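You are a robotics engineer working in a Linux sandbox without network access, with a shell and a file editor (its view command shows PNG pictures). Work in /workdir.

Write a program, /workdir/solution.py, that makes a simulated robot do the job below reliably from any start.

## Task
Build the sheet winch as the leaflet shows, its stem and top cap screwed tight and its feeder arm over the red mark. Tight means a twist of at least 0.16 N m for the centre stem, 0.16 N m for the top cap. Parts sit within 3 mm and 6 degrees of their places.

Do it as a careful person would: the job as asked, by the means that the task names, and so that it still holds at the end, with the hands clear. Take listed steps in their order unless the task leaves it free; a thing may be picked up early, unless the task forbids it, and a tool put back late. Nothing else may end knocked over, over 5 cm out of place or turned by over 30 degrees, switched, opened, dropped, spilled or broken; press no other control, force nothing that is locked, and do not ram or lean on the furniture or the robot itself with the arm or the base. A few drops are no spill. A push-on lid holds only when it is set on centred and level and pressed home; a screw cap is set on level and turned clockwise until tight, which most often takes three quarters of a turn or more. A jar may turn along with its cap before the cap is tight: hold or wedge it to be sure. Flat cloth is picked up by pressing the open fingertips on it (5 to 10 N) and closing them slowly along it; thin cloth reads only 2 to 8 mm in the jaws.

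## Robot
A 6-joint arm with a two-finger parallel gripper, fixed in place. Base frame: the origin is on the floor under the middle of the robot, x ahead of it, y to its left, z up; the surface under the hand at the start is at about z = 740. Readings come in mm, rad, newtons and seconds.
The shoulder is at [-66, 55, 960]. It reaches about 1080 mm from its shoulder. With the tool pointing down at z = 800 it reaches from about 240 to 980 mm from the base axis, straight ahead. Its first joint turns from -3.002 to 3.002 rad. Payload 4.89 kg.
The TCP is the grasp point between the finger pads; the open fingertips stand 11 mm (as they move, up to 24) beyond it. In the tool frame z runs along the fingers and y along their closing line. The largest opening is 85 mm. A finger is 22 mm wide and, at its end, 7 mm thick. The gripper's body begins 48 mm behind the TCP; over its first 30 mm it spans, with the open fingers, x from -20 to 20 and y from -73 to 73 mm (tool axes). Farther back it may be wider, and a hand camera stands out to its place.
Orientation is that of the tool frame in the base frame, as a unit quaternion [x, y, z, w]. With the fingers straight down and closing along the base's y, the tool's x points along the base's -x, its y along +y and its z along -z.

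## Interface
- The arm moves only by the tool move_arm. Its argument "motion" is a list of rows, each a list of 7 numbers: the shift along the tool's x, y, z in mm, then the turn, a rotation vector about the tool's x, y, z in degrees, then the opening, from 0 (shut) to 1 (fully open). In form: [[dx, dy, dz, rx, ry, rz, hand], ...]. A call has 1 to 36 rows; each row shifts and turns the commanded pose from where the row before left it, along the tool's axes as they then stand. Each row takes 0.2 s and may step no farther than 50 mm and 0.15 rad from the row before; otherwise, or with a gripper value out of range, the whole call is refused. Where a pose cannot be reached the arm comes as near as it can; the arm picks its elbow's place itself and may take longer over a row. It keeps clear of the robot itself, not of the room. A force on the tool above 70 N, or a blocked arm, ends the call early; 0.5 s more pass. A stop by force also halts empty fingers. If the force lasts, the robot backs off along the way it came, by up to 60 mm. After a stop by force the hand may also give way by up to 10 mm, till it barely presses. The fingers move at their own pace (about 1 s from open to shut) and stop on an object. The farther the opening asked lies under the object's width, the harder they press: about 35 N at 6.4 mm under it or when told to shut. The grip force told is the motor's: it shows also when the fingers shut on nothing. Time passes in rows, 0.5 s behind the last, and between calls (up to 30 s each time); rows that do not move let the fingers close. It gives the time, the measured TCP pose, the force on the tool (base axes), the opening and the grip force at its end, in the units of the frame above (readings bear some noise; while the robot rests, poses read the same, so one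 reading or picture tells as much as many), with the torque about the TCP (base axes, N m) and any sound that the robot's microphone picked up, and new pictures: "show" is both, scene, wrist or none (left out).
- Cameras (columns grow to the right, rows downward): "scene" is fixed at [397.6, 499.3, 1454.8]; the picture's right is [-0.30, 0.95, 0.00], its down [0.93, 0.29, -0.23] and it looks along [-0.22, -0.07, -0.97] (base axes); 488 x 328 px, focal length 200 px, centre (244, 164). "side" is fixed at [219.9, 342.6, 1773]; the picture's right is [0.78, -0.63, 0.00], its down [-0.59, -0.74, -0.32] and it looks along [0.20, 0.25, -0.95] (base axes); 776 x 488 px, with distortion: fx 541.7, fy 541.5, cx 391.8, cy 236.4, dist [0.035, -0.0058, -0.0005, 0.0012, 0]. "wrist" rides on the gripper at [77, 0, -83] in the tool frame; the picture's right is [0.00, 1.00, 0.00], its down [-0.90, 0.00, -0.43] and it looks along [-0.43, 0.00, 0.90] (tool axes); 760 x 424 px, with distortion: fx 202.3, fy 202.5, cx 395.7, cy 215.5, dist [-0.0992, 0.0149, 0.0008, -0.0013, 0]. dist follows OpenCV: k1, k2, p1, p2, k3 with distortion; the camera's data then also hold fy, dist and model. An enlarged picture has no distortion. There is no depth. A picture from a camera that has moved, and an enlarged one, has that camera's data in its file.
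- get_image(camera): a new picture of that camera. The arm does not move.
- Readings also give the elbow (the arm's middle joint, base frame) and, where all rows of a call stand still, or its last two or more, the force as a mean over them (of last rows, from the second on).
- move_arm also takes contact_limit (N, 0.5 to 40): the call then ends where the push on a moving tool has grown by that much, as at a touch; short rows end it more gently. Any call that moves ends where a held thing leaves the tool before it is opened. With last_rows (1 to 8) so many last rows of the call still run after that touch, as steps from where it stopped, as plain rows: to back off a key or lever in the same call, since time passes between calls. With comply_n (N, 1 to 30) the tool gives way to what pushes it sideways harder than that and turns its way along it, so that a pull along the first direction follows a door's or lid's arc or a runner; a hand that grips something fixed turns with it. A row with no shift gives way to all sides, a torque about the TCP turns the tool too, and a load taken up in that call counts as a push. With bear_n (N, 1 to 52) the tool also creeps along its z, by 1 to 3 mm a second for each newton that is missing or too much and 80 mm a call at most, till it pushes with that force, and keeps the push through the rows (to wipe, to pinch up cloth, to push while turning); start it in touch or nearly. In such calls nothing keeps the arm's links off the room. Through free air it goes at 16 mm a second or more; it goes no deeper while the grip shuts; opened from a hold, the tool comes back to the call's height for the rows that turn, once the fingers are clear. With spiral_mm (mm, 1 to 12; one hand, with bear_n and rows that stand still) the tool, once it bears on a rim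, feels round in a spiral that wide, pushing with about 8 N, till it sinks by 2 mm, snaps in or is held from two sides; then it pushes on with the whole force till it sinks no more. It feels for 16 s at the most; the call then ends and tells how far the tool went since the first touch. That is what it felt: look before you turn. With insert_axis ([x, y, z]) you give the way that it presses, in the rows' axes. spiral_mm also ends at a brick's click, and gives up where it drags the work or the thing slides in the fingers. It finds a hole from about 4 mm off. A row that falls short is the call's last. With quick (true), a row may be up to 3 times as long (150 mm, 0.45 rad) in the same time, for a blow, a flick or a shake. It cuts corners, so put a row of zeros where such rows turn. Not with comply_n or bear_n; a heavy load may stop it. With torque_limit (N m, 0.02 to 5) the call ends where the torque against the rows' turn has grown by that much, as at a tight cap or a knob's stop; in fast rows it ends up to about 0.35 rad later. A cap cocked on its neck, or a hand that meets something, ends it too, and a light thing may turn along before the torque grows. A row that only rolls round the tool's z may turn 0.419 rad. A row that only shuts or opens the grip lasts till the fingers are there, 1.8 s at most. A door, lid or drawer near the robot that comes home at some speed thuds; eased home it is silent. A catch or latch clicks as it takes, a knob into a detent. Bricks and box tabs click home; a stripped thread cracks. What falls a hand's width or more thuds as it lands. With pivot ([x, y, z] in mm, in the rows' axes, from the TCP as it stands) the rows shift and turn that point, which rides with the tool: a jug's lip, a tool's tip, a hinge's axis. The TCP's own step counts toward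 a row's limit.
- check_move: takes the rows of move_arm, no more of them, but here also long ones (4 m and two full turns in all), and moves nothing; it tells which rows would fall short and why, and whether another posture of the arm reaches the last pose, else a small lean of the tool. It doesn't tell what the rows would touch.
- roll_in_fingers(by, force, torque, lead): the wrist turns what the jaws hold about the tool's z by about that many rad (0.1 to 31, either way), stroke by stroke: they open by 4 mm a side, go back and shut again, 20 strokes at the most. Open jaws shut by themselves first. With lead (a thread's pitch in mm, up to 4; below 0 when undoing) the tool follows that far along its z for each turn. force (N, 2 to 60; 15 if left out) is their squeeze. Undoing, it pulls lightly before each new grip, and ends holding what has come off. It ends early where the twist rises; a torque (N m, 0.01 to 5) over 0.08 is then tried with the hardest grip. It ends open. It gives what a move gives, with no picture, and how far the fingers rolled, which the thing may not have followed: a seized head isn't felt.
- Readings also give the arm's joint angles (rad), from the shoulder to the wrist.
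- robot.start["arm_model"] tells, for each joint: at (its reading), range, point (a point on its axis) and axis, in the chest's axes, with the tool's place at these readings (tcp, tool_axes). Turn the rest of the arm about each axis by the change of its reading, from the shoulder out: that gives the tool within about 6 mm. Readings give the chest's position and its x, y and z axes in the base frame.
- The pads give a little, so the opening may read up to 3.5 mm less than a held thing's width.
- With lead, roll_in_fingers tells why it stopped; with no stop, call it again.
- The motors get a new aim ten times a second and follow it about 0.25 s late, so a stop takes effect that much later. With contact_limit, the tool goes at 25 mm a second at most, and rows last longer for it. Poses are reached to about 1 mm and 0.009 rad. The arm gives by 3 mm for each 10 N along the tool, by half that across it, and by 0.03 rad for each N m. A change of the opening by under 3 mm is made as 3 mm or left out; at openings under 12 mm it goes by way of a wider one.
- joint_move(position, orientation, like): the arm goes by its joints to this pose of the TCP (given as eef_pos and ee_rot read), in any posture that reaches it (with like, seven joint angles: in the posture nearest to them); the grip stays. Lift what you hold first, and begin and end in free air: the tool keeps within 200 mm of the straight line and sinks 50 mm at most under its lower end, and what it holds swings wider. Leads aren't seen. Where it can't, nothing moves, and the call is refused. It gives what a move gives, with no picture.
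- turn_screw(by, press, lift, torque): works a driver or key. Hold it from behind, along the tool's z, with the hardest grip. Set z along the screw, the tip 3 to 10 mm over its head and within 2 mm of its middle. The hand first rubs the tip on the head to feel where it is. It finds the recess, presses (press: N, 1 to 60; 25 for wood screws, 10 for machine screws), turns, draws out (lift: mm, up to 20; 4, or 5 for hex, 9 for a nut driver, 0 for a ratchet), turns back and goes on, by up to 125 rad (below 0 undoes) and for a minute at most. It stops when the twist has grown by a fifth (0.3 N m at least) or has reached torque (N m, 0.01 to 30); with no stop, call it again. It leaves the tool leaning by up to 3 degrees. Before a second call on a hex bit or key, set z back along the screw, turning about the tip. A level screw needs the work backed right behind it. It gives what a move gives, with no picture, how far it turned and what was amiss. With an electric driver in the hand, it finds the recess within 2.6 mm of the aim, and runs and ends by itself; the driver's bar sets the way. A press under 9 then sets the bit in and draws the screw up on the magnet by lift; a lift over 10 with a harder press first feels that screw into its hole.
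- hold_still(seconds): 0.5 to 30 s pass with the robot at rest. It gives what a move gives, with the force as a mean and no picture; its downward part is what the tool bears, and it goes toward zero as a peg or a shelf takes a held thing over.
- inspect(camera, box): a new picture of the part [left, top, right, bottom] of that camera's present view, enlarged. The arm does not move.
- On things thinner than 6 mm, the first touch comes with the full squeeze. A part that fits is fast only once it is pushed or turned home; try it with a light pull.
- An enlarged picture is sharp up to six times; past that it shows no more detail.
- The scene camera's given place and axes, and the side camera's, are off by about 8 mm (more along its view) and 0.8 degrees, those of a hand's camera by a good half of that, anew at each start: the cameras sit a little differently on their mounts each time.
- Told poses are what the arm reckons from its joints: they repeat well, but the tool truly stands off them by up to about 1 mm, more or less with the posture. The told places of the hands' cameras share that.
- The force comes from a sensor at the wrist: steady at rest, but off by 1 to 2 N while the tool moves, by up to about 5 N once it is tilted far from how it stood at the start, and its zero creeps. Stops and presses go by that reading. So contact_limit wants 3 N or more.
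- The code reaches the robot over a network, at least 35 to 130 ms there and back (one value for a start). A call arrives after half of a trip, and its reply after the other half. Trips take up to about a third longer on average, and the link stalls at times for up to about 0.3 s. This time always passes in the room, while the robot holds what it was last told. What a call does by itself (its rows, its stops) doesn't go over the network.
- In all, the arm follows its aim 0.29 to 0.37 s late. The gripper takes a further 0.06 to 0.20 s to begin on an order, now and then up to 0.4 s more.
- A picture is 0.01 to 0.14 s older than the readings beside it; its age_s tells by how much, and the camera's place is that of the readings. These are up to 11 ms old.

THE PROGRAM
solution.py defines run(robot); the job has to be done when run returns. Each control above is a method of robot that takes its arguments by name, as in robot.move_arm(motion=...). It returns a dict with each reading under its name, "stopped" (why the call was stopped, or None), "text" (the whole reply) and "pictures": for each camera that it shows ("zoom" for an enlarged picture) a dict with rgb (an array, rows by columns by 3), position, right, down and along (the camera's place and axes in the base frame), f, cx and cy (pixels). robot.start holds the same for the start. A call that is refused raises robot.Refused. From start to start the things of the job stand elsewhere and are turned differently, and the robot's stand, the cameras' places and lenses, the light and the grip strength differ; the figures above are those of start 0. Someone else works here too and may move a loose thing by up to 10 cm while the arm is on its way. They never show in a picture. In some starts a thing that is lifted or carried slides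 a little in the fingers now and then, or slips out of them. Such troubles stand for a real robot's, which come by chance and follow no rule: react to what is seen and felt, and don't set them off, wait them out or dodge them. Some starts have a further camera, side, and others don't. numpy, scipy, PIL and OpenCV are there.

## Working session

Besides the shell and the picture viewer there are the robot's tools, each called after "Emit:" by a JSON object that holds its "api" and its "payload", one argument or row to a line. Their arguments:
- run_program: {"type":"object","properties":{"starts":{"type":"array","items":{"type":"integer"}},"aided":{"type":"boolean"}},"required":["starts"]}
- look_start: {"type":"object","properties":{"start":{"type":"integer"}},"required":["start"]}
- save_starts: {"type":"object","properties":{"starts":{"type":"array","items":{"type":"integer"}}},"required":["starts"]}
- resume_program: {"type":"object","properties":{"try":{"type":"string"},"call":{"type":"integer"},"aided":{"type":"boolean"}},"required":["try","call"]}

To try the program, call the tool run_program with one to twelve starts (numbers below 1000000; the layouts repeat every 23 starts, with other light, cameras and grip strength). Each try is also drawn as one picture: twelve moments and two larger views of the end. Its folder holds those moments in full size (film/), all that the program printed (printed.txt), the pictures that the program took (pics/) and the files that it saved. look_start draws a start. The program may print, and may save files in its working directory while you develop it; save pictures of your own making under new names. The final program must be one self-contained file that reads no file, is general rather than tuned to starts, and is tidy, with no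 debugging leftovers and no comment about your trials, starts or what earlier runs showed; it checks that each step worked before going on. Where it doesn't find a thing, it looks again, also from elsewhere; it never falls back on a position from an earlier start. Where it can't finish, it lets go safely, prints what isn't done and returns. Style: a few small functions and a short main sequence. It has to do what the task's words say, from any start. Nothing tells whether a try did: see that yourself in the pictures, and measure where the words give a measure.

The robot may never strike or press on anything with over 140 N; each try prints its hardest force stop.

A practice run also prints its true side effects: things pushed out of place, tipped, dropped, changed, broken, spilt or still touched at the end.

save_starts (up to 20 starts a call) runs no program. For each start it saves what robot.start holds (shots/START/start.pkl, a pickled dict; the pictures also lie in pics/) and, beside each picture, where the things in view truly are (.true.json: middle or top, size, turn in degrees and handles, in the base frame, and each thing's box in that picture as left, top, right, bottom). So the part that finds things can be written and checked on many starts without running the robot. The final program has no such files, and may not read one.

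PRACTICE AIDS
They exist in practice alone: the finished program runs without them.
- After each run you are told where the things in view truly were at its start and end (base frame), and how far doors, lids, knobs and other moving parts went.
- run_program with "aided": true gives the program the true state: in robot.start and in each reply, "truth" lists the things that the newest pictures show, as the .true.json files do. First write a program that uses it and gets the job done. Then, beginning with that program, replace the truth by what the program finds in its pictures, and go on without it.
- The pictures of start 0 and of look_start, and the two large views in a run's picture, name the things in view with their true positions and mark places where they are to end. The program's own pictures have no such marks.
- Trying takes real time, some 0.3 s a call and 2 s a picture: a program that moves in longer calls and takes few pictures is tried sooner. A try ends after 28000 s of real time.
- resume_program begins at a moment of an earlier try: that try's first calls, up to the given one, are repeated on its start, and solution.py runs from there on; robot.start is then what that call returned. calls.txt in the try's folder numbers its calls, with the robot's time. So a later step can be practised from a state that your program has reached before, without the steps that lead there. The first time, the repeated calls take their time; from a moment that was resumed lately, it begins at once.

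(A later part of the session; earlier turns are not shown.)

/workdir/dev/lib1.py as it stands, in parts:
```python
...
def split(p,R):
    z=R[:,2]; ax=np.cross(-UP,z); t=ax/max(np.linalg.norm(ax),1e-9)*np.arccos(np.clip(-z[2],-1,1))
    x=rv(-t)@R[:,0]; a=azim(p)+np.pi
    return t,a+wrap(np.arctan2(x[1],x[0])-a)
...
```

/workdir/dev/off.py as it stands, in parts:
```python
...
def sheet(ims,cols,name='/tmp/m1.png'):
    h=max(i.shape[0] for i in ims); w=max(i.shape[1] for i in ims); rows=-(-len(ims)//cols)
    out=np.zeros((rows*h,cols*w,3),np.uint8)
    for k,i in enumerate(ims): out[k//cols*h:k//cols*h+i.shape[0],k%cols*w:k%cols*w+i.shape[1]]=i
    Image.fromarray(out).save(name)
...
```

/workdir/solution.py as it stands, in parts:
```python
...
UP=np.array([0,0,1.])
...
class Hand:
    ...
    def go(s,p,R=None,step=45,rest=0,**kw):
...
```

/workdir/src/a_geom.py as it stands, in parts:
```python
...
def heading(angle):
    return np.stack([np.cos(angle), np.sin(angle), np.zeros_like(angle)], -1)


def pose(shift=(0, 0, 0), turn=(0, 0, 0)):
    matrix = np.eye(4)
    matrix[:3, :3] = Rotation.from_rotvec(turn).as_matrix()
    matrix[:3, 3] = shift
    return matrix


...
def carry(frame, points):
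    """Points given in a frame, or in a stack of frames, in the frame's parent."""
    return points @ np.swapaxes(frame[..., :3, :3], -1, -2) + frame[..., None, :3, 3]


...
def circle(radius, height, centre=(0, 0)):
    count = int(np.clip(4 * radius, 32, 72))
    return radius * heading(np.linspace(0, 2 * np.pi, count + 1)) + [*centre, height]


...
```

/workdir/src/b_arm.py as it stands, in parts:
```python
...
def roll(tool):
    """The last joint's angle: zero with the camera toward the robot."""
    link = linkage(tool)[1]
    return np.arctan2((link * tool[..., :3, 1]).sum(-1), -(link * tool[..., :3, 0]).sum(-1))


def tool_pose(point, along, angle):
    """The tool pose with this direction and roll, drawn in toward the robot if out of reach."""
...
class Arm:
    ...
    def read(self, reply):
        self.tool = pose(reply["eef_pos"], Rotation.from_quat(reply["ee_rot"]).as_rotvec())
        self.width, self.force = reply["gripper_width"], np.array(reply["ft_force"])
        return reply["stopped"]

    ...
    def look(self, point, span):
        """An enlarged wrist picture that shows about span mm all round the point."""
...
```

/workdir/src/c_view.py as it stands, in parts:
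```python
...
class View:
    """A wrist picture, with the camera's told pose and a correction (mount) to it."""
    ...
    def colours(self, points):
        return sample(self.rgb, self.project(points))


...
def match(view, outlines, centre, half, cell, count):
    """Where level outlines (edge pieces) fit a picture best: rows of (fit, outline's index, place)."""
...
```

View /tmp/m1.png

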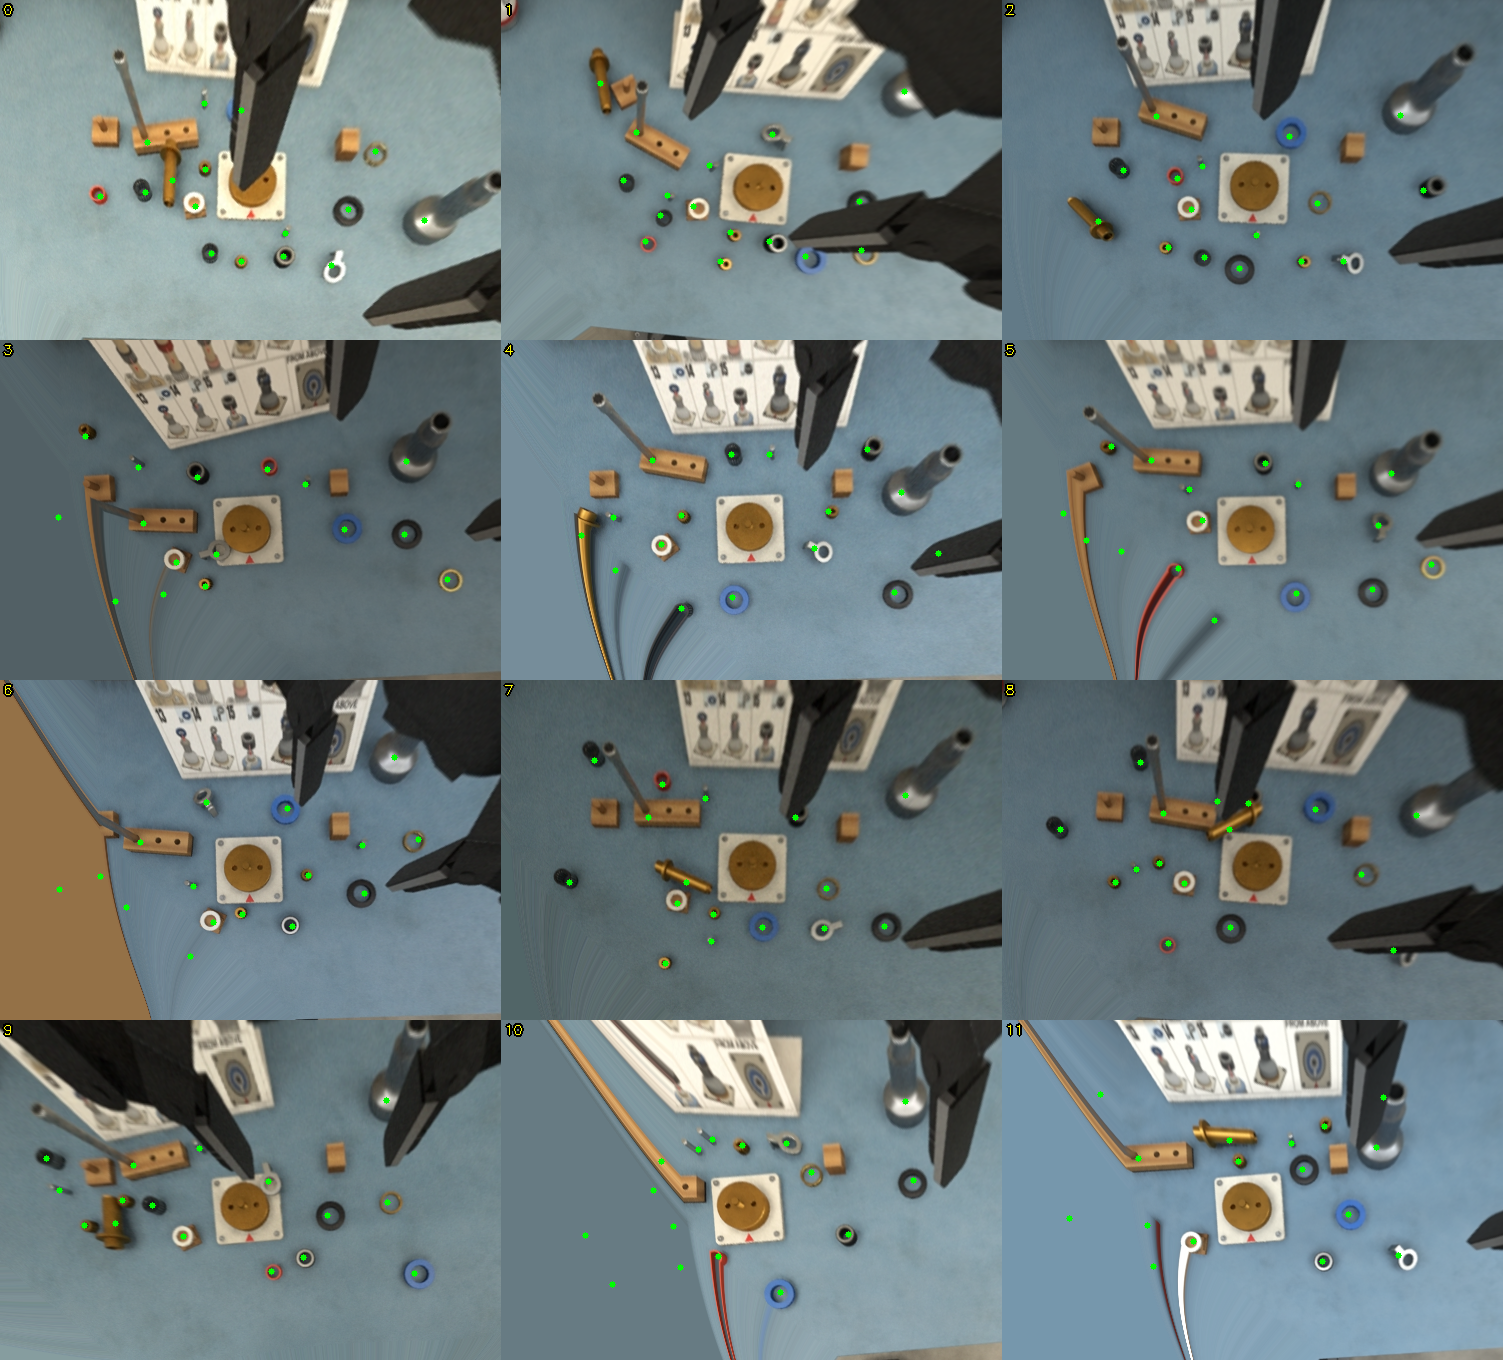

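```bash
cd /workdir && cat > dev/e8.py <<'E'
import pickle, time
np.set_printoptions(suppress=True,precision=2,linewidth=220)
LOG=[]
_init=View.__init__
def _i(self,picture,mount,tool):
    _init(self,picture,mount,tool); self.pic={k:(cv2.imencode('.png',v)[1] if k=='rgb' else v) for k,v in picture.items()}
View.__init__=_i
def keep(tag,v,extra=None): LOG.append((tag,v.pic,v.tool,extra)); return v
def level(point,yaw):
    t=pose(point); t[:3,:3]=np.c_[heading(yaw),heading(yaw-np.pi/2),-UP]
    return tool_pose(point,-UP,np.clip(roll(t),-ROLL_LIMIT,ROLL_LIMIT))
def run(robot):
    t0=time.time()
    arm=Arm(robot); c=circle(54.8,0); O=[np.stack([c[:-1],c[1:]],1)]
    P=match(arm.lens,O,np.r_[arm.tool[:2,3],762],600,2,4)[0][2]
    arm.go(tool_pose([*arm.aim[:2,3],1060],-UP,roll(arm.aim)),tool_pose([*P[:2],1060],-UP,0))
    v=keep('base',arm.look(P,120)); P=match(v,O,P,120,1,1)[0][2]
    a=np.arange(360)*np.pi/180
    col=v.colours(P-17*UP+heading(a)[:,None]*np.array([62,66,70])[:,None]).mean(1); red=np.log(col[:,0]/col[:,1]); red=np.convolve(np.r_[red,red,red],np.ones(11),'same')[360:720]
    yaw=a[red.argmax()]+np.pi/2; F=pose(P,yaw*UP); LOG.append(('frame',None,None,F))
    T={}
    for u in (440,220,0,-220,-440):
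        arm.go(level(carry(F,np.array([[u-77,0,298.]]))[0],yaw))
        for vv in (-120,150): keep('survey',arm.look(carry(F,np.array([[u,vv,-15.]]))[0],150),(u,vv))
        for t in robot.get_image(camera='wrist').get('truth',[]): T[(t['name'],tuple(t['centre']))]=t
    LOG.append(('truth',None,None,list(T.values())))
    arm.go(tool_pose([*P[:2],1060],-UP,roll(arm.aim)))
    for z,r in ((980,2.1),(980,0),(980,-2.1),(820,-2.1),(820,0),(820,2.1)):
        arm.go(tool_pose([*P[:2],z],-UP,r)); keep('cal',arm.look(P,70),(z,r))
    arm.go(tool_pose([*P[:2],950],-UP,2.1))
    things=[t for t in T.values() if t['centre'][2]<830 and 'rest' not in t['name'] and 'stand' not in t['name']]
    things.sort(key=lambda t:np.arctan2(t['centre'][1],t['centre'][0]))
    for t in things:
        Q=np.array([*t['centre'][:2],t['foot_top_z'][1]])
        arm.go(tool_pose([*Q[:2],950],-UP,1.2)); keep('part',arm.look(Q if t['tilt']<45 else np.array(t['centre']),max(t['size'][0]*.5+25,80*(t['tilt']>45))),t)
    print('sim',robot.hold_still(seconds=.5)['time'],'real',time.time()-t0)
    pickle.dump(LOG,open('log.pkl','wb'))
E
cat src/[a-c]_*.py dev/e8.py > solution.py
```

```text
(no output)
```

Emit:
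{"api": "run_program", "payload": {
  "starts": [0,1,3],
  "aided": true
}}

```text
start 0: the program ran to its end; ended at 75 s after 69 calls; force stops 0; side effects: none; picture: runs/011_start0/film.png
truly, at the start (base frame, mm): gear pin middle [430.0, 892.0, 754.0], turned -103.0 degrees; winch gear middle [230.0, 557.0, 747.0], turned -134.0 degrees; gear pin middle [352.0, 534.0, 754.0], turned 144.0 degrees; winch gear middle [322.0, 776.0, 747.0], turned -45.0 degrees; main shaft middle [266.0, 921.0, 807.0], turned -36.0 degrees; drum washer middle [243.0, 729.0, 756.0], turned -36.0 degrees; roller bearing middle [179.0, 837.0, 750.0], turned -171.0 degrees; roller bearing middle [191.0, 621.0, 750.0], turned 74.0 degrees; bearing spacer middle [96.0, 905.0, 746.0], turned 125.0 degrees; ribbed drum middle [615.0, 323.0, 795.0], turned -33.0 degrees; lower jaw middle [501.0, 470.0, 744.0], turned -175.0 degrees; stripper ring middle [644.0, 524.0, 743.0], turned -140.0 degrees; upper jaw middle [481.0, 818.0, 745.0], turned -38.0 degrees; feeder arm middle [379.0, 400.0, 744.0], turned 132.0 degrees; centre stem middle [245.0, 812.0, 760.0], turned 145.0 degrees; top cap middle [310.0, 495.0, 749.0], turned -178.0 degrees
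truly, at the end (base frame, mm): gear pin middle [430.0, 892.0, 754.0], turned -103.0 degrees; winch gear middle [230.0, 557.0, 747.0], turned -134.0 degrees; gear pin middle [352.0, 534.0, 754.0], turned 144.0 degrees; winch gear middle [322.0, 776.0, 747.0], turned -45.0 degrees; main shaft middle [266.0, 921.0, 807.0], turned -36.0 degrees; drum washer middle [243.0, 729.0, 756.0], turned -36.0 degrees; roller bearing middle [179.0, 837.0, 750.0], turned -171.0 degrees; roller bearing middle [191.0, 621.0, 750.0], turned 74.0 degrees; bearing spacer middle [96.0, 905.0, 746.0], turned 125.0 degrees; ribbed drum middle [615.0, 323.0, 795.0], turned -33.0 degrees; lower jaw middle [501.0, 470.0, 744.0], turned -175.0 degrees; stripper ring middle [644.0, 524.0, 743.0], turned -140.0 degrees; upper jaw middle [481.0, 818.0, 745.0], turned -38.0 degrees; feeder arm middle [379.0, 400.0, 744.0], turned 132.0 degrees; centre stem middle [245.0, 812.0, 760.0], turned 145.0 degrees; top cap middle [310.0, 495.0, 749.0], turned -178.0 degrees
sim 74.6 real 102.03023171424866

start 1: the program ran to its end; ended at 76 s after 69 calls; force stops 0; side effects: none; picture: runs/011_start1/film.png
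truly, at the start (base frame, mm): gear pin middle [432.0, 598.0, 754.0], turned 60.0 degrees; winch gear middle [309.0, 403.0, 747.0], turned 104.0 degrees; gear pin middle [309.0, 605.0, 754.0], turned -97.0 degrees; winch gear middle [370.0, 441.0, 747.0], turned 71.0 degrees; main shaft middle [347.0, 770.0, 807.0], turned -69.0 degrees; drum washer middle [341.0, 545.0, 756.0], turned -37.0 degrees; roller bearing middle [250.0, 699.0, 750.0], turned -46.0 degrees; roller bearing middle [265.0, 578.0, 750.0], turned -56.0 degrees; bearing spacer middle [198.0, 554.0, 746.0], turned 49.0 degrees; ribbed drum middle [908.0, 442.0, 795.0], turned -15.0 degrees; lower jaw middle [658.0, 303.0, 744.0], turned -153.0 degrees; stripper ring middle [587.0, 210.0, 743.0], turned 91.0 degrees; upper jaw middle [474.0, 283.0, 745.0], turned -75.0 degrees; feeder arm middle [597.0, 560.0, 744.0], turned 7.0 degrees; centre stem middle [353.0, 917.0, 760.0], turned -37.0 degrees; top cap middle [431.0, 366.0, 749.0], turned 49.0 degrees
truly, at the end (base frame, mm): gear pin middle [432.0, 598.0, 754.0], turned 60.0 degrees; winch gear middle [309.0, 403.0, 747.0], turned 104.0 degrees; gear pin middle [309.0, 605.0, 754.0], turned -97.0 degrees; winch gear middle [370.0, 441.0, 747.0], turned 71.0 degrees; main shaft middle [347.0, 770.0, 807.0], turned -69.0 degrees; drum washer middle [341.0, 545.0, 756.0], turned -37.0 degrees; roller bearing middle [250.0, 699.0, 750.0], turned -46.0 degrees; roller bearing middle [265.0, 578.0, 750.0], turned -56.0 degrees; bearing spacer middle [198.0, 554.0, 746.0], turned 49.0 degrees; ribbed drum middle [908.0, 442.0, 795.0], turned -15.0 degrees; lower jaw middle [658.0, 303.0, 744.0], turned -153.0 degrees; stripper ring middle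 [587.0, 210.0, 743.0], turned 91.0 degrees; upper jaw middle [474.0, 283.0, 745.0], turned -75.0 degrees; feeder arm middle [597.0, 560.0, 744.0], turned 7.0 degrees; centre stem middle [353.0, 917.0, 760.0], turned -37.0 degrees; top cap middle [431.0, 366.0, 749.0], turned 49.0 degrees
sim 76.1 real 103.97699499130249

start 3: the program ran to its end; ended at 79 s after 69 calls; force stops 0; side effects: none; picture: runs/011_start3/film.png
truly, at the start (base frame, mm): gear pin middle [518.0, 464.0, 754.0], turned -133.0 degrees; winch gear middle [259.0, 939.0, 747.0], turned -18.0 degrees; gear pin middle [287.0, 794.0, 754.0], turned -76.0 degrees; winch gear middle [177.0, 485.0, 747.0], turned 35.0 degrees; main shaft middle [192.0, 696.0, 807.0], turned -50.0 degrees; drum washer middle [174.0, 575.0, 756.0], turned -70.0 degrees; roller bearing middle [95.0, 549.0, 750.0], turned 62.0 degrees; roller bearing middle [6.0, 624.0, 750.0], turned 127.0 degrees; bearing spacer middle [485.0, 557.0, 746.0], turned -28.0 degrees; ribbed drum middle [719.0, 317.0, 795.0], turned -140.0 degrees; lower jaw middle [583.0, 207.0, 744.0], turned 100.0 degrees; stripper ring middle [570.0, 58.0, 743.0], turned -148.0 degrees; upper jaw middle [498.0, 322.0, 745.0], turned 76.0 degrees; feeder arm middle [251.0, 516.0, 748.0], turned -120.0 degrees; centre stem middle [69.0, 860.0, 760.0], turned -65.0 degrees; top cap middle [361.0, 672.0, 749.0], turned -33.0 degrees
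truly, at the end (base frame, mm): gear pin middle [518.0, 464.0, 754.0], turned -133.0 degrees; winch gear middle [259.0, 939.0, 747.0], turned -18.0 degrees; gear pin middle [287.0, 794.0, 754.0], turned -76.0 degrees; winch gear middle [177.0, 485.0, 747.0], turned 35.0 degrees; main shaft middle [192.0, 696.0, 807.0], turned -50.0 degrees; drum washer middle [174.0, 575.0, 756.0], turned -70.0 degrees; roller bearing middle [95.0, 549.0, 750.0], turned 62.0 degrees; roller bearing middle [6.0, 624.0, 750.0], turned 127.0 degrees; bearing spacer middle [485.0, 557.0, 746.0], turned -28.0 degrees; ribbed drum middle [719.0, 317.0, 795.0], turned -140.0 degrees; lower jaw middle [583.0, 207.0, 744.0], turned 100.0 degrees; stripper ring middle [570.0, 58.0, 743.0], turned -148.0 degrees; upper jaw middle [498.0, 322.0, 745.0], turned 76.0 degrees; feeder arm middle [251.0, 516.0, 748.0], turned -120.0 degrees; centre stem middle [69.0, 860.0, 760.0], turned -65.0 degrees; top cap middle [361.0, 672.0, 749.0], turned -33.0 degrees
sim 78.5 real 107.03273344039917
```

```bash
cd /workdir; ls runs; df -h . | tail -1
```

```text
002_start0
003_start0
004_start0
005_start0
006_start0
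007_start0
008_start0
009_start0
010_start0
011_start0
011_start1
011_start3
/dev/vda        252G  1.7G   80G   3% /
```

Emit:
{"api": "run_program", "payload": {
  "starts": [2,4,5,6,7,8,9,10,11],
  "aided": true
}}

```text
start 2: the program ran to its end; ended at 79 s after 69 calls; force stops 0; side effects: none; picture: runs/012_start2/film.png
truly, at the start (base frame, mm): gear pin middle [430.0, 691.0, 754.0], turned 13.0 degrees; winch gear middle [449.0, 362.0, 747.0], turned 73.0 degrees; gear pin middle [411.0, 480.0, 754.0], turned 51.0 degrees; winch gear middle [237.0, 603.0, 747.0], turned -34.0 degrees; main shaft middle [431.0, 853.0, 807.0], turned -61.0 degrees; drum washer middle [339.0, 633.0, 756.0], turned -40.0 degrees; roller bearing middle [284.0, 528.0, 750.0], turned 179.0 degrees; roller bearing middle [284.0, 812.0, 750.0], turned 27.0 degrees; bearing spacer middle [367.0, 710.0, 746.0], turned 175.0 degrees; ribbed drum middle [861.0, 457.0, 795.0], turned 23.0 degrees; lower jaw middle [328.0, 450.0, 744.0], turned 43.0 degrees; stripper ring middle [572.0, 437.0, 743.0], turned -106.0 degrees; upper jaw middle [632.0, 601.0, 745.0], turned -83.0 degrees; feeder arm middle [522.0, 293.0, 744.0], turned -149.0 degrees; centre stem middle [158.0, 764.0, 760.0], turned 116.0 degrees; top cap middle [778.0, 287.0, 749.0], turned 71.0 degrees
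truly, at the end (base frame, mm): gear pin middle [430.0, 691.0, 754.0], turned 13.0 degrees; winch gear middle [449.0, 362.0, 747.0], turned 73.0 degrees; gear pin middle [411.0, 480.0, 754.0], turned 51.0 degrees; winch gear middle [237.0, 603.0, 747.0], turned -34.0 degrees; main shaft middle [431.0, 853.0, 807.0], turned -61.0 degrees; drum washer middle [339.0, 633.0, 756.0], turned -40.0 degrees; roller bearing middle [284.0, 528.0, 750.0], turned 179.0 degrees; roller bearing middle [284.0, 812.0, 750.0], turned 27.0 degrees; bearing spacer middle [367.0, 710.0, 746.0], turned 175.0 degrees; ribbed drum middle [861.0, 457.0, 795.0], turned 23.0 degrees; lower jaw middle [328.0, 450.0, 744.0], turned 43.0 degrees; stripper ring middle [572.0, 437.0, 743.0], turned -106.0 degrees; upper jaw middle [632.0, 601.0, 745.0], turned -83.0 degrees; feeder arm middle [522.0, 293.0, 744.0], turned -149.0 degrees; centre stem middle [158.0, 764.0, 760.0], turned 116.0 degrees; stem peg middle [318.0, 898.0, 756.0], turned -45.0 degrees
sim 78.5 real 111.64990377426147

start 4: the program ran to its end; ended at 78 s after 69 calls; force stops 0; side effects: none; picture: runs/012_start4/film.png
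truly, at the start (base frame, mm): gear pin middle [574.0, 576.0, 754.0], turned -103.0 degrees; winch gear middle [571.0, 379.0, 747.0], turned 121.0 degrees; gear pin middle [208.0, 747.0, 754.0], turned 18.0 degrees; winch gear middle [322.0, 631.0, 747.0], turned -28.0 degrees; main shaft middle [371.0, 771.0, 807.0], turned -57.0 degrees; drum washer middle [238.0, 617.0, 756.0], turned -10.0 degrees; roller bearing middle [158.0, 478.0, 750.0], turned -115.0 degrees; roller bearing middle [511.0, 643.0, 750.0], turned -26.0 degrees; bearing spacer middle [116.0, 656.0, 746.0], turned 146.0 degrees; ribbed drum middle [723.0, 283.0, 795.0], turned 50.0 degrees; lower jaw middle [536.0, 130.0, 744.0], turned 16.0 degrees; stripper ring middle [676.0, 118.0, 743.0], turned -121.0 degrees; upper jaw middle [260.0, 407.0, 745.0], turned -45.0 degrees; feeder arm middle [481.0, 342.0, 744.0], turned -159.0 degrees; centre stem middle [123.0, 772.0, 760.0], turned -91.0 degrees; top cap middle [743.0, 412.0, 749.0], turned -171.0 degrees
truly, at the end (base frame, mm): gear pin middle [574.0, 576.0, 754.0], turned -103.0 degrees; winch gear middle [571.0, 379.0, 747.0], turned 121.0 degrees; gear pin middle [208.0, 747.0, 754.0], turned 18.0 degrees; winch gear middle [322.0, 631.0, 747.0], turned -28.0 degrees; main shaft middle [371.0, 771.0, 807.0], turned -57.0 degrees; drum washer middle [238.0, 617.0, 756.0], turned -10.0 degrees; roller bearing middle [158.0, 478.0, 750.0], turned -115.0 degrees; roller bearing middle [511.0, 643.0, 750.0], turned -26.0 degrees; bearing spacer middle [116.0, 656.0, 746.0], turned 146.0 degrees; ribbed drum middle [723.0, 283.0, 795.0], turned 50.0 degrees; lower jaw middle [536.0, 130.0, 744.0], turned 16.0 degrees; stripper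 ring middle [676.0, 118.0, 743.0], turned -121.0 degrees; upper jaw middle [260.0, 407.0, 745.0], turned -45.0 degrees; feeder arm middle [481.0, 342.0, 744.0], turned -159.0 degrees; centre stem middle [123.0, 772.0, 760.0], turned -91.0 degrees; top cap middle [743.0, 412.0, 749.0], turned -171.0 degrees
sim 77.9 real 114.56037306785583

start 5: the program ran to its end; ended at 78 s after 69 calls; force stops 0; side effects: none; picture: runs/012_start5/film.png
truly, at the start (base frame, mm): gear pin middle [455.0, 597.0, 754.0], turned -99.0 degrees; winch gear middle [208.0, 983.0, 747.0], turned 121.0 degrees; gear pin middle [265.0, 777.0, 754.0], turned -93.0 degrees; winch gear middle [5.0, 869.0, 747.0], turned 134.0 degrees; main shaft middle [252.0, 890.0, 807.0], turned -50.0 degrees; drum washer middle [232.0, 703.0, 756.0], turned -42.0 degrees; roller bearing middle [45.0, 790.0, 750.0], turned -41.0 degrees; roller bearing middle [81.0, 515.0, 750.0], turned -52.0 degrees; bearing spacer middle [110.0, 664.0, 746.0], turned 155.0 degrees; ribbed drum middle [629.0, 455.0, 795.0], turned 111.0 degrees; lower jaw middle [398.0, 293.0, 744.0], turned -2.0 degrees; stripper ring middle [538.0, 233.0, 743.0], turned -6.0 degrees; upper jaw middle [263.0, 419.0, 745.0], turned 28.0 degrees; feeder arm middle [518.0, 389.0, 744.0], turned -59.0 degrees; centre stem middle [13.0, 953.0, 760.0], turned -130.0 degrees; top cap middle [436.0, 689.0, 749.0], turned -66.0 degrees
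truly, at the end (base frame, mm): gear pin middle [455.0, 597.0, 754.0], turned -99.0 degrees; winch gear middle [208.0, 983.0, 747.0], turned 121.0 degrees; gear pin middle [265.0, 777.0, 754.0], turned -93.0 degrees; winch gear middle [5.0, 869.0, 747.0], turned 134.0 degrees; main shaft middle [252.0, 890.0, 807.0], turned -50.0 degrees; drum washer middle [232.0, 703.0, 756.0], turned -42.0 degrees; roller bearing middle [45.0, 790.0, 750.0], turned -41.0 degrees; roller bearing middle [81.0, 515.0, 750.0], turned -52.0 degrees; bearing spacer middle [110.0, 664.0, 746.0], turned 155.0 degrees; ribbed drum middle [629.0, 455.0, 795.0], turned 111.0 degrees; lower jaw middle [398.0, 293.0, 744.0], turned -2.0 degrees; stripper ring middle [538.0, 233.0, 743.0], turned -6.0 degrees; upper jaw middle [263.0, 419.0, 745.0], turned 28.0 degrees; feeder arm middle [518.0, 389.0, 744.0], turned -59.0 degrees; centre stem middle [13.0, 953.0, 760.0], turned -130.0 degrees; top cap middle [436.0, 689.0, 749.0], turned -66.0 degrees
sim 78.2 real 111.44716429710388

start 6: the program ran to its end; ended at 83 s after 69 calls; force stops 0; side effects: none; picture: runs/012_start6/film.png
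truly, at the start (base frame, mm): gear pin middle [602.0, 446.0, 754.0], turned -10.0 degrees; winch gear middle [461.0, 490.0, 747.0], turned 132.0 degrees; gear pin middle [254.0, 675.0, 754.0], turned -38.0 degrees; winch gear middle [285.0, 543.0, 747.0], turned 25.0 degrees; main shaft middle [244.0, 841.0, 807.0], turned -51.0 degrees; drum washer middle [224.0, 581.0, 756.0], turned -70.0 degrees; roller bearing middle [119.0, 854.0, 750.0], turned -154.0 degrees; roller bearing middle [108.0, 758.0, 750.0], turned 111.0 degrees; bearing spacer middle [126.0, 565.0, 746.0], turned 108.0 degrees; ribbed drum middle [809.0, 532.0, 795.0], turned -72.0 degrees; lower jaw middle [521.0, 362.0, 744.0], turned 162.0 degrees; stripper ring middle [704.0, 356.0, 743.0], turned 99.0 degrees; upper jaw middle [543.0, 638.0, 745.0], turned -92.0 degrees; feeder arm middle [423.0, 789.0, 744.0], turned -11.0 degrees; centre stem middle [29.0, 904.0, 760.0], turned 118.0 degrees; top cap middle [345.0, 437.0, 749.0], turned 121.0 degrees
truly, at the end (base frame, mm): gear pin middle [602.0, 446.0, 754.0], turned -10.0 degrees; winch gear middle [461.0, 490.0, 747.0], turned 132.0 degrees; gear pin middle [254.0, 675.0, 754.0], turned -38.0 degrees; winch gear middle [285.0, 543.0, 747.0], turned 25.0 degrees; main shaft middle [244.0, 841.0, 807.0], turned -51.0 degrees; drum washer middle [224.0, 581.0, 756.0], turned -70.0 degrees; roller bearing middle [119.0, 854.0, 750.0], turned -154.0 degrees; roller bearing middle [108.0, 758.0, 750.0], turned 111.0 degrees; bearing spacer middle [126.0, 565.0, 746.0], turned 108.0 degrees; ribbed drum middle [809.0, 532.0, 795.0], turned -72.0 degrees; lower jaw middle [521.0, 362.0, 744.0], turned 162.0 degrees; stripper ring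 middle [704.0, 356.0, 743.0], turned 99.0 degrees; upper jaw middle [543.0, 638.0, 745.0], turned -92.0 degrees; feeder arm middle [423.0, 789.0, 744.0], turned -11.0 degrees; centre stem middle [29.0, 904.0, 760.0], turned 118.0 degrees; top cap middle [345.0, 437.0, 749.0], turned 121.0 degrees
sim 83.1 real 116.25435185432434

start 7: the program ran to its end; ended at 83 s after 69 calls; force stops 0; side effects: none; picture: runs/012_start7/film.png
truly, at the start (base frame, mm): gear pin middle [485.0, 656.0, 754.0], turned -155.0 degrees; winch gear middle [307.0, 443.0, 747.0], turned -44.0 degrees; gear pin middle [256.0, 400.0, 754.0], turned -52.0 degrees; winch gear middle [142.0, 438.0, 747.0], turned 59.0 degrees; main shaft middle [355.0, 720.0, 807.0], turned -44.0 degrees; drum washer middle [263.0, 522.0, 756.0], turned -54.0 degrees; roller bearing middle [111.0, 740.0, 750.0], turned -55.0 degrees; roller bearing middle [358.0, 907.0, 750.0], turned -84.0 degrees; bearing spacer middle [434.0, 754.0, 746.0], turned -151.0 degrees; ribbed drum middle [836.0, 328.0, 795.0], turned -116.0 degrees; lower jaw middle [582.0, 138.0, 744.0], turned 6.0 degrees; stripper ring middle [545.0, 299.0, 743.0], turned -55.0 degrees; upper jaw middle [369.0, 340.0, 745.0], turned 6.0 degrees; feeder arm middle [473.0, 234.0, 744.0], turned 64.0 degrees; centre stem middle [312.0, 544.0, 760.0], turned 25.0 degrees; top cap middle [608.0, 474.0, 749.0], turned -88.0 degrees
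truly, at the end (base frame, mm): gear pin middle [485.0, 656.0, 754.0], turned -155.0 degrees; winch gear middle [307.0, 443.0, 747.0], turned -44.0 degrees; gear pin middle [256.0, 400.0, 754.0], turned -52.0 degrees; winch gear middle [142.0, 438.0, 747.0], turned 59.0 degrees; main shaft middle [355.0, 720.0, 807.0], turned -44.0 degrees; drum washer middle [263.0, 522.0, 756.0], turned -54.0 degrees; roller bearing middle [111.0, 740.0, 750.0], turned -55.0 degrees; roller bearing middle [358.0, 907.0, 750.0], turned -84.0 degrees; bearing spacer middle [434.0, 754.0, 746.0], turned -151.0 degrees; ribbed drum middle [836.0, 328.0, 795.0], turned -116.0 degrees; lower jaw middle [582.0, 138.0, 744.0], turned 6.0 degrees; stripper ring middle [545.0, 299.0, 743.0], turned -55.0 degrees; upper jaw middle [369.0, 340.0, 745.0], turned 6.0 degrees; feeder arm middle [473.0, 234.0, 744.0], turned 64.0 degrees; centre stem middle [312.0, 544.0, 760.0], turned 25.0 degrees; top cap middle [608.0, 474.0, 749.0], turned -88.0 degrees
sim 82.8 real 118.55553412437439

start 8: the program ran to its end; ended at 83 s after 69 calls; force stops 0; side effects: none; picture: runs/012_start8/film.png
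truly, at the start (base frame, mm): gear pin middle [268.0, 606.0, 754.0], turned 60.0 degrees; winch gear middle [319.0, 582.0, 747.0], turned -9.0 degrees; gear pin middle [522.0, 604.0, 754.0], turned -167.0 degrees; winch gear middle [210.0, 616.0, 747.0], turned -126.0 degrees; main shaft middle [405.0, 666.0, 807.0], turned -51.0 degrees; drum washer middle [332.0, 506.0, 756.0], turned -49.0 degrees; roller bearing middle [443.0, 795.0, 750.0], turned -74.0 degrees; roller bearing middle [192.0, 799.0, 750.0], turned 86.0 degrees; bearing spacer middle [208.0, 423.0, 746.0], turned 128.0 degrees; ribbed drum middle [859.0, 264.0, 795.0], turned 8.0 degrees; lower jaw middle [346.0, 355.0, 744.0], turned 26.0 degrees; stripper ring middle [668.0, 243.0, 743.0], turned 65.0 degrees; upper jaw middle [686.0, 434.0, 745.0], turned 136.0 degrees; feeder arm middle [606.0, 57.0, 744.0], turned -178.0 degrees; centre stem middle [499.0, 532.0, 762.0], turned 77.0 degrees; top cap middle [575.0, 550.0, 749.0], turned -158.0 degrees
truly, at the end (base frame, mm): gear pin middle [268.0, 606.0, 754.0], turned 60.0 degrees; winch gear middle [319.0, 582.0, 747.0], turned -9.0 degrees; gear pin middle [522.0, 604.0, 754.0], turned -167.0 degrees; winch gear middle [210.0, 616.0, 747.0], turned -126.0 degrees; main shaft middle [405.0, 666.0, 807.0], turned -51.0 degrees; drum washer middle [332.0, 506.0, 756.0], turned -49.0 degrees; roller bearing middle [443.0, 795.0, 750.0], turned -74.0 degrees; roller bearing middle [192.0, 799.0, 750.0], turned 86.0 degrees; bearing spacer middle [208.0, 423.0, 746.0], turned 128.0 degrees; ribbed drum middle [859.0, 264.0, 795.0], turned 8.0 degrees; lower jaw middle [346.0, 355.0, 744.0], turned 26.0 degrees; stripper ring middle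 [668.0, 243.0, 743.0], turned 65.0 degrees; upper jaw middle [686.0, 434.0, 745.0], turned 136.0 degrees; feeder arm middle [606.0, 57.0, 744.0], turned -178.0 degrees; centre stem middle [499.0, 532.0, 762.0], turned 77.0 degrees; top cap middle [575.0, 550.0, 749.0], turned -158.0 degrees
sim 82.5 real 108.73897290229797

start 9: the program ran to its end; ended at 78 s after 69 calls; force stops 0; side effects: none; picture: runs/012_start9/film.png
truly, at the start (base frame, mm): gear pin middle [672.0, 548.0, 754.0], turned 113.0 degrees; winch gear middle [634.0, 401.0, 747.0], turned -109.0 degrees; gear pin middle [741.0, 206.0, 754.0], turned 7.0 degrees; winch gear middle [582.0, 496.0, 747.0], turned -170.0 degrees; main shaft middle [715.0, 367.0, 807.0], turned -82.0 degrees; drum washer middle [535.0, 262.0, 756.0], turned -71.0 degrees; roller bearing middle [750.0, 574.0, 750.0], turned 54.0 degrees; roller bearing middle [616.0, 330.0, 750.0], turned -165.0 degrees; bearing spacer middle [433.0, 59.0, 746.0], turned 118.0 degrees; ribbed drum middle [818.0, -253.0, 795.0], turned 115.0 degrees; lower jaw middle [556.0, -87.0, 744.0], turned 50.0 degrees; stripper ring middle [574.0, -233.0, 743.0], turned -99.0 degrees; upper jaw middle [399.0, -283.0, 745.0], turned -17.0 degrees; feeder arm middle [649.0, 47.0, 748.0], turned 97.0 degrees; centre stem middle [580.0, 421.0, 760.0], turned -69.0 degrees; top cap middle [459.0, -20.0, 749.0], turned 52.0 degrees
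truly, at the end (base frame, mm): gear pin middle [672.0, 548.0, 754.0], turned 113.0 degrees; winch gear middle [634.0, 401.0, 747.0], turned -109.0 degrees; gear pin middle [741.0, 206.0, 754.0], turned 7.0 degrees; winch gear middle [582.0, 496.0, 747.0], turned -170.0 degrees; main shaft middle [715.0, 367.0, 807.0], turned -82.0 degrees; drum washer middle [535.0, 262.0, 756.0], turned -71.0 degrees; roller bearing middle [750.0, 574.0, 750.0], turned 54.0 degrees; roller bearing middle [616.0, 330.0, 750.0], turned -165.0 degrees; bearing spacer middle [433.0, 59.0, 746.0], turned 118.0 degrees; ribbed drum middle [818.0, -253.0, 795.0], turned 115.0 degrees; lower jaw middle [556.0, -87.0, 744.0], turned 50.0 degrees; stripper ring middle [574.0, -233.0, 743.0], turned -99.0 degrees; upper jaw middle [399.0, -283.0, 745.0], turned -17.0 degrees; feeder arm middle [649.0, 47.0, 748.0], turned 97.0 degrees; centre stem middle [580.0, 421.0, 760.0], turned -69.0 degrees; top cap middle [459.0, -20.0, 749.0], turned 52.0 degrees
sim 77.6 real 108.88082146644592

start 10: the program ran to its end; ended at 85 s after 69 calls; force stops 0; side effects: none; picture: runs/012_start10/film.png
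truly, at the start (base frame, mm): gear pin middle [474.0, 782.0, 754.0], turned -58.0 degrees; winch gear middle [396.0, 831.0, 747.0], turned -63.0 degrees; gear pin middle [515.0, 773.0, 754.0], turned 33.0 degrees; winch gear middle [550.0, 707.0, 747.0], turned 31.0 degrees; main shaft middle [330.0, 802.0, 807.0], turned -49.0 degrees; drum washer middle [295.0, 708.0, 756.0], turned -39.0 degrees; roller bearing middle [94.0, 731.0, 750.0], turned 31.0 degrees; roller bearing middle [143.0, 856.0, 750.0], turned 80.0 degrees; bearing spacer middle [309.0, 580.0, 746.0], turned -8.0 degrees; ribbed drum middle [884.0, 475.0, 795.0], turned 92.0 degrees; lower jaw middle [750.0, 340.0, 744.0], turned -132.0 degrees; stripper ring middle [607.0, 540.0, 743.0], turned 39.0 degrees; upper jaw middle [340.0, 411.0, 745.0], turned -17.0 degrees; feeder arm middle [622.0, 630.0, 744.0], turned -142.0 degrees; centre stem middle [230.0, 634.0, 760.0], turned -96.0 degrees; top cap middle [550.0, 376.0, 749.0], turned -151.0 degrees
truly, at the end (base frame, mm): gear pin middle [474.0, 782.0, 754.0], turned -58.0 degrees; winch gear middle [396.0, 831.0, 747.0], turned -63.0 degrees; gear pin middle [515.0, 773.0, 754.0], turned 33.0 degrees; winch gear middle [550.0, 707.0, 747.0], turned 31.0 degrees; main shaft middle [330.0, 802.0, 807.0], turned -49.0 degrees; drum washer middle [295.0, 708.0, 756.0], turned -39.0 degrees; roller bearing middle [94.0, 731.0, 750.0], turned 31.0 degrees; roller bearing middle [143.0, 856.0, 750.0], turned 80.0 degrees; bearing spacer middle [309.0, 580.0, 746.0], turned -8.0 degrees; ribbed drum middle [884.0, 475.0, 795.0], turned 92.0 degrees; lower jaw middle [750.0, 340.0, 744.0], turned -132.0 degrees; stripper ring middle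 [607.0, 540.0, 743.0], turned 39.0 degrees; upper jaw middle [340.0, 411.0, 745.0], turned -17.0 degrees; feeder arm middle [622.0, 630.0, 744.0], turned -142.0 degrees; centre stem middle [230.0, 634.0, 760.0], turned -96.0 degrees; top cap middle [550.0, 376.0, 749.0], turned -151.0 degrees
sim 84.9 real 114.15013575553894

start 11: the program ran to its end; ended at 83 s after 69 calls; force stops 0; side effects: none; picture: runs/012_start11/film.png
truly, at the start (base frame, mm): gear pin middle [666.0, 518.0, 754.0], turned 114.0 degrees; winch gear middle [748.0, 485.0, 747.0], turned 146.0 degrees; gear pin middle [454.0, 942.0, 754.0], turned 82.0 degrees; winch gear middle [551.0, 586.0, 747.0], turned 35.0 degrees; main shaft middle [398.0, 773.0, 807.0], turned -46.0 degrees; drum washer middle [334.0, 541.0, 756.0], turned -56.0 degrees; roller bearing middle [182.0, 802.0, 750.0], turned 38.0 degrees; roller bearing middle [227.0, 575.0, 750.0], turned 62.0 degrees; bearing spacer middle [292.0, 650.0, 746.0], turned 80.0 degrees; ribbed drum middle [793.0, 358.0, 795.0], turned 134.0 degrees; lower jaw middle [637.0, 458.0, 744.0], turned 134.0 degrees; stripper ring middle [894.0, 424.0, 743.0], turned 171.0 degrees; upper jaw middle [627.0, 303.0, 745.0], turned -132.0 degrees; feeder arm middle [632.0, 147.0, 744.0], turned -179.0 degrees; centre stem middle [574.0, 636.0, 760.0], turned -133.0 degrees; top cap middle [502.0, 277.0, 749.0], turned -137.0 degrees
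truly, at the end (base frame, mm): gear pin middle [666.0, 518.0, 754.0], turned 114.0 degrees; winch gear middle [748.0, 485.0, 747.0], turned 146.0 degrees; gear pin middle [454.0, 942.0, 754.0], turned 82.0 degrees; winch gear middle [551.0, 586.0, 747.0], turned 35.0 degrees; main shaft middle [398.0, 773.0, 807.0], turned -46.0 degrees; drum washer middle [334.0, 541.0, 756.0], turned -56.0 degrees; roller bearing middle [182.0, 802.0, 750.0], turned 38.0 degrees; roller bearing middle [227.0, 575.0, 750.0], turned 62.0 degrees; bearing spacer middle [292.0, 650.0, 746.0], turned 80.0 degrees; ribbed drum middle [793.0, 358.0, 795.0], turned 134.0 degrees; lower jaw middle [637.0, 458.0, 744.0], turned 134.0 degrees; stripper ring middle [894.0, 424.0, 743.0], turned 171.0 degrees; upper jaw middle [627.0, 303.0, 745.0], turned -132.0 degrees; feeder arm middle [632.0, 147.0, 744.0], turned -179.0 degrees; centre stem middle [574.0, 636.0, 760.0], turned -133.0 degrees; top cap middle [502.0, 277.0, 749.0], turned -137.0 degrees
sim 83.3 real 113.91561460494995
```

```bash
cd /workdir; ls -la --time-style=full-iso runs/012*/log.pkl; tail -qn1 runs/012*/printed.txt
```

```text
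-rw-r--r-- 1 agent agent 12654880 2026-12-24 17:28:53.927752528 +0000 runs/012_start10/log.pkl
-rw-r--r-- 1 agent agent  9977795 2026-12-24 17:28:56.656460130 +0000 runs/012_start11/log.pkl
-rw-r--r-- 1 agent agent 12337804 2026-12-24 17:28:51.756027261 +0000 runs/012_start2/log.pkl
-rw-r--r-- 1 agent agent 14835676 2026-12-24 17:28:25.671753797 +0000 runs/012_start4/log.pkl
-rw-r--r-- 1 agent agent 11818478 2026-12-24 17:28:17.051754184 +0000 runs/012_start5/log.pkl
-rw-r--r-- 1 agent agent 13625282 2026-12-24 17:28:22.275753949 +0000 runs/012_start6/log.pkl
-rw-r--r-- 1 agent agent 14672695 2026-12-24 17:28:30.075753599 +0000 runs/012_start7/log.pkl
-rw-r--r-- 1 agent agent 13423838 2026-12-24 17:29:23.007751222 +0000 runs/012_start8/log.pkl
-rw-r--r-- 1 agent agent 13729477 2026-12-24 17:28:58.183752337 +0000 runs/012_start9/log.pkl
sim 84.9 real 114.15013575553894
sim 83.3 real 113.91561460494995
sim 78.5 real 111.64990377426147
sim 77.9 real 114.56037306785583
sim 78.2 real 111.44716429710388
sim 83.1 real 116.25435185432434
sim 82.8 real 118.55553412437439
sim 82.5 real 108.73897290229797
sim 77.6 real 108.88082146644592
```

```bash
cd /workdir && mkdir -p data && for d in runs/011_start* runs/012_start*; do cp $d/log.pkl data/s${d##*start}.pkl; done; cat >> dev/off.py <<'E'
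def mkview(pic,tool,mount):
    p=dict(pic); p['rgb']=cv2.imdecode(p['rgb'],1); return View(p,mount,tool)
def load(n,tags=None):
    L=pickle.load(open(f'/workdir/data/s{n}.pkl','rb')); D={}; mount=np.zeros(6)
    try: mount[:]=pickle.load(open(f'/workdir/data/cal{n}.pkl','rb'))[1]
    except Exception: pass
    for tag,pic,tool,extra in L:
        if pic is None: D[tag]=extra
        elif tags is None or tag in tags:
            v=mkview(pic,tool,mount); v.extra=extra; D.setdefault(tag,[]).append(v)
    D['mount']=mount
    return D
E
python3 - <<'E'
exec(open('dev/off.py').read())
D=load(8)
sheet([v.rgb.astype(np.uint8)[::1,::1] for v in D['survey']+D['cal']],4,'/tmp/m0.png')
Image.open('/tmp/m0.png').resize((1824,1013)).save('/tmp/m1.png')
print([round(v.focal) for v in D['survey']+D['cal']],[round(v.grain,2) for v in D['survey']+D['cal']])
print([(t['name'],t['centre'],t['size'],t['foot_top_z']) for t in D['truth'] if 'e' in t['name'] and t['name'].split()[-1] in ('rest','stand','peg','leaflet')],len(D['truth']))
E
```

```text
[485, 495, 481, 494, 486, 495, 484, 495, 485, 496, 895, 904, 904, 446, 448, 445] [np.float32(0.98), np.float32(0.98), np.float32(1.0), np.float32(1.11), np.float32(1.12), np.float32(1.42), np.float32(1.09), np.float32(1.26), np.float32(0.99), np.float32(1.0), np.float32(1.2), np.float32(1.2), np.float32(1.35), np.float32(1.31), np.float32(1.17), np.float32(1.22)]
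[] 16
```

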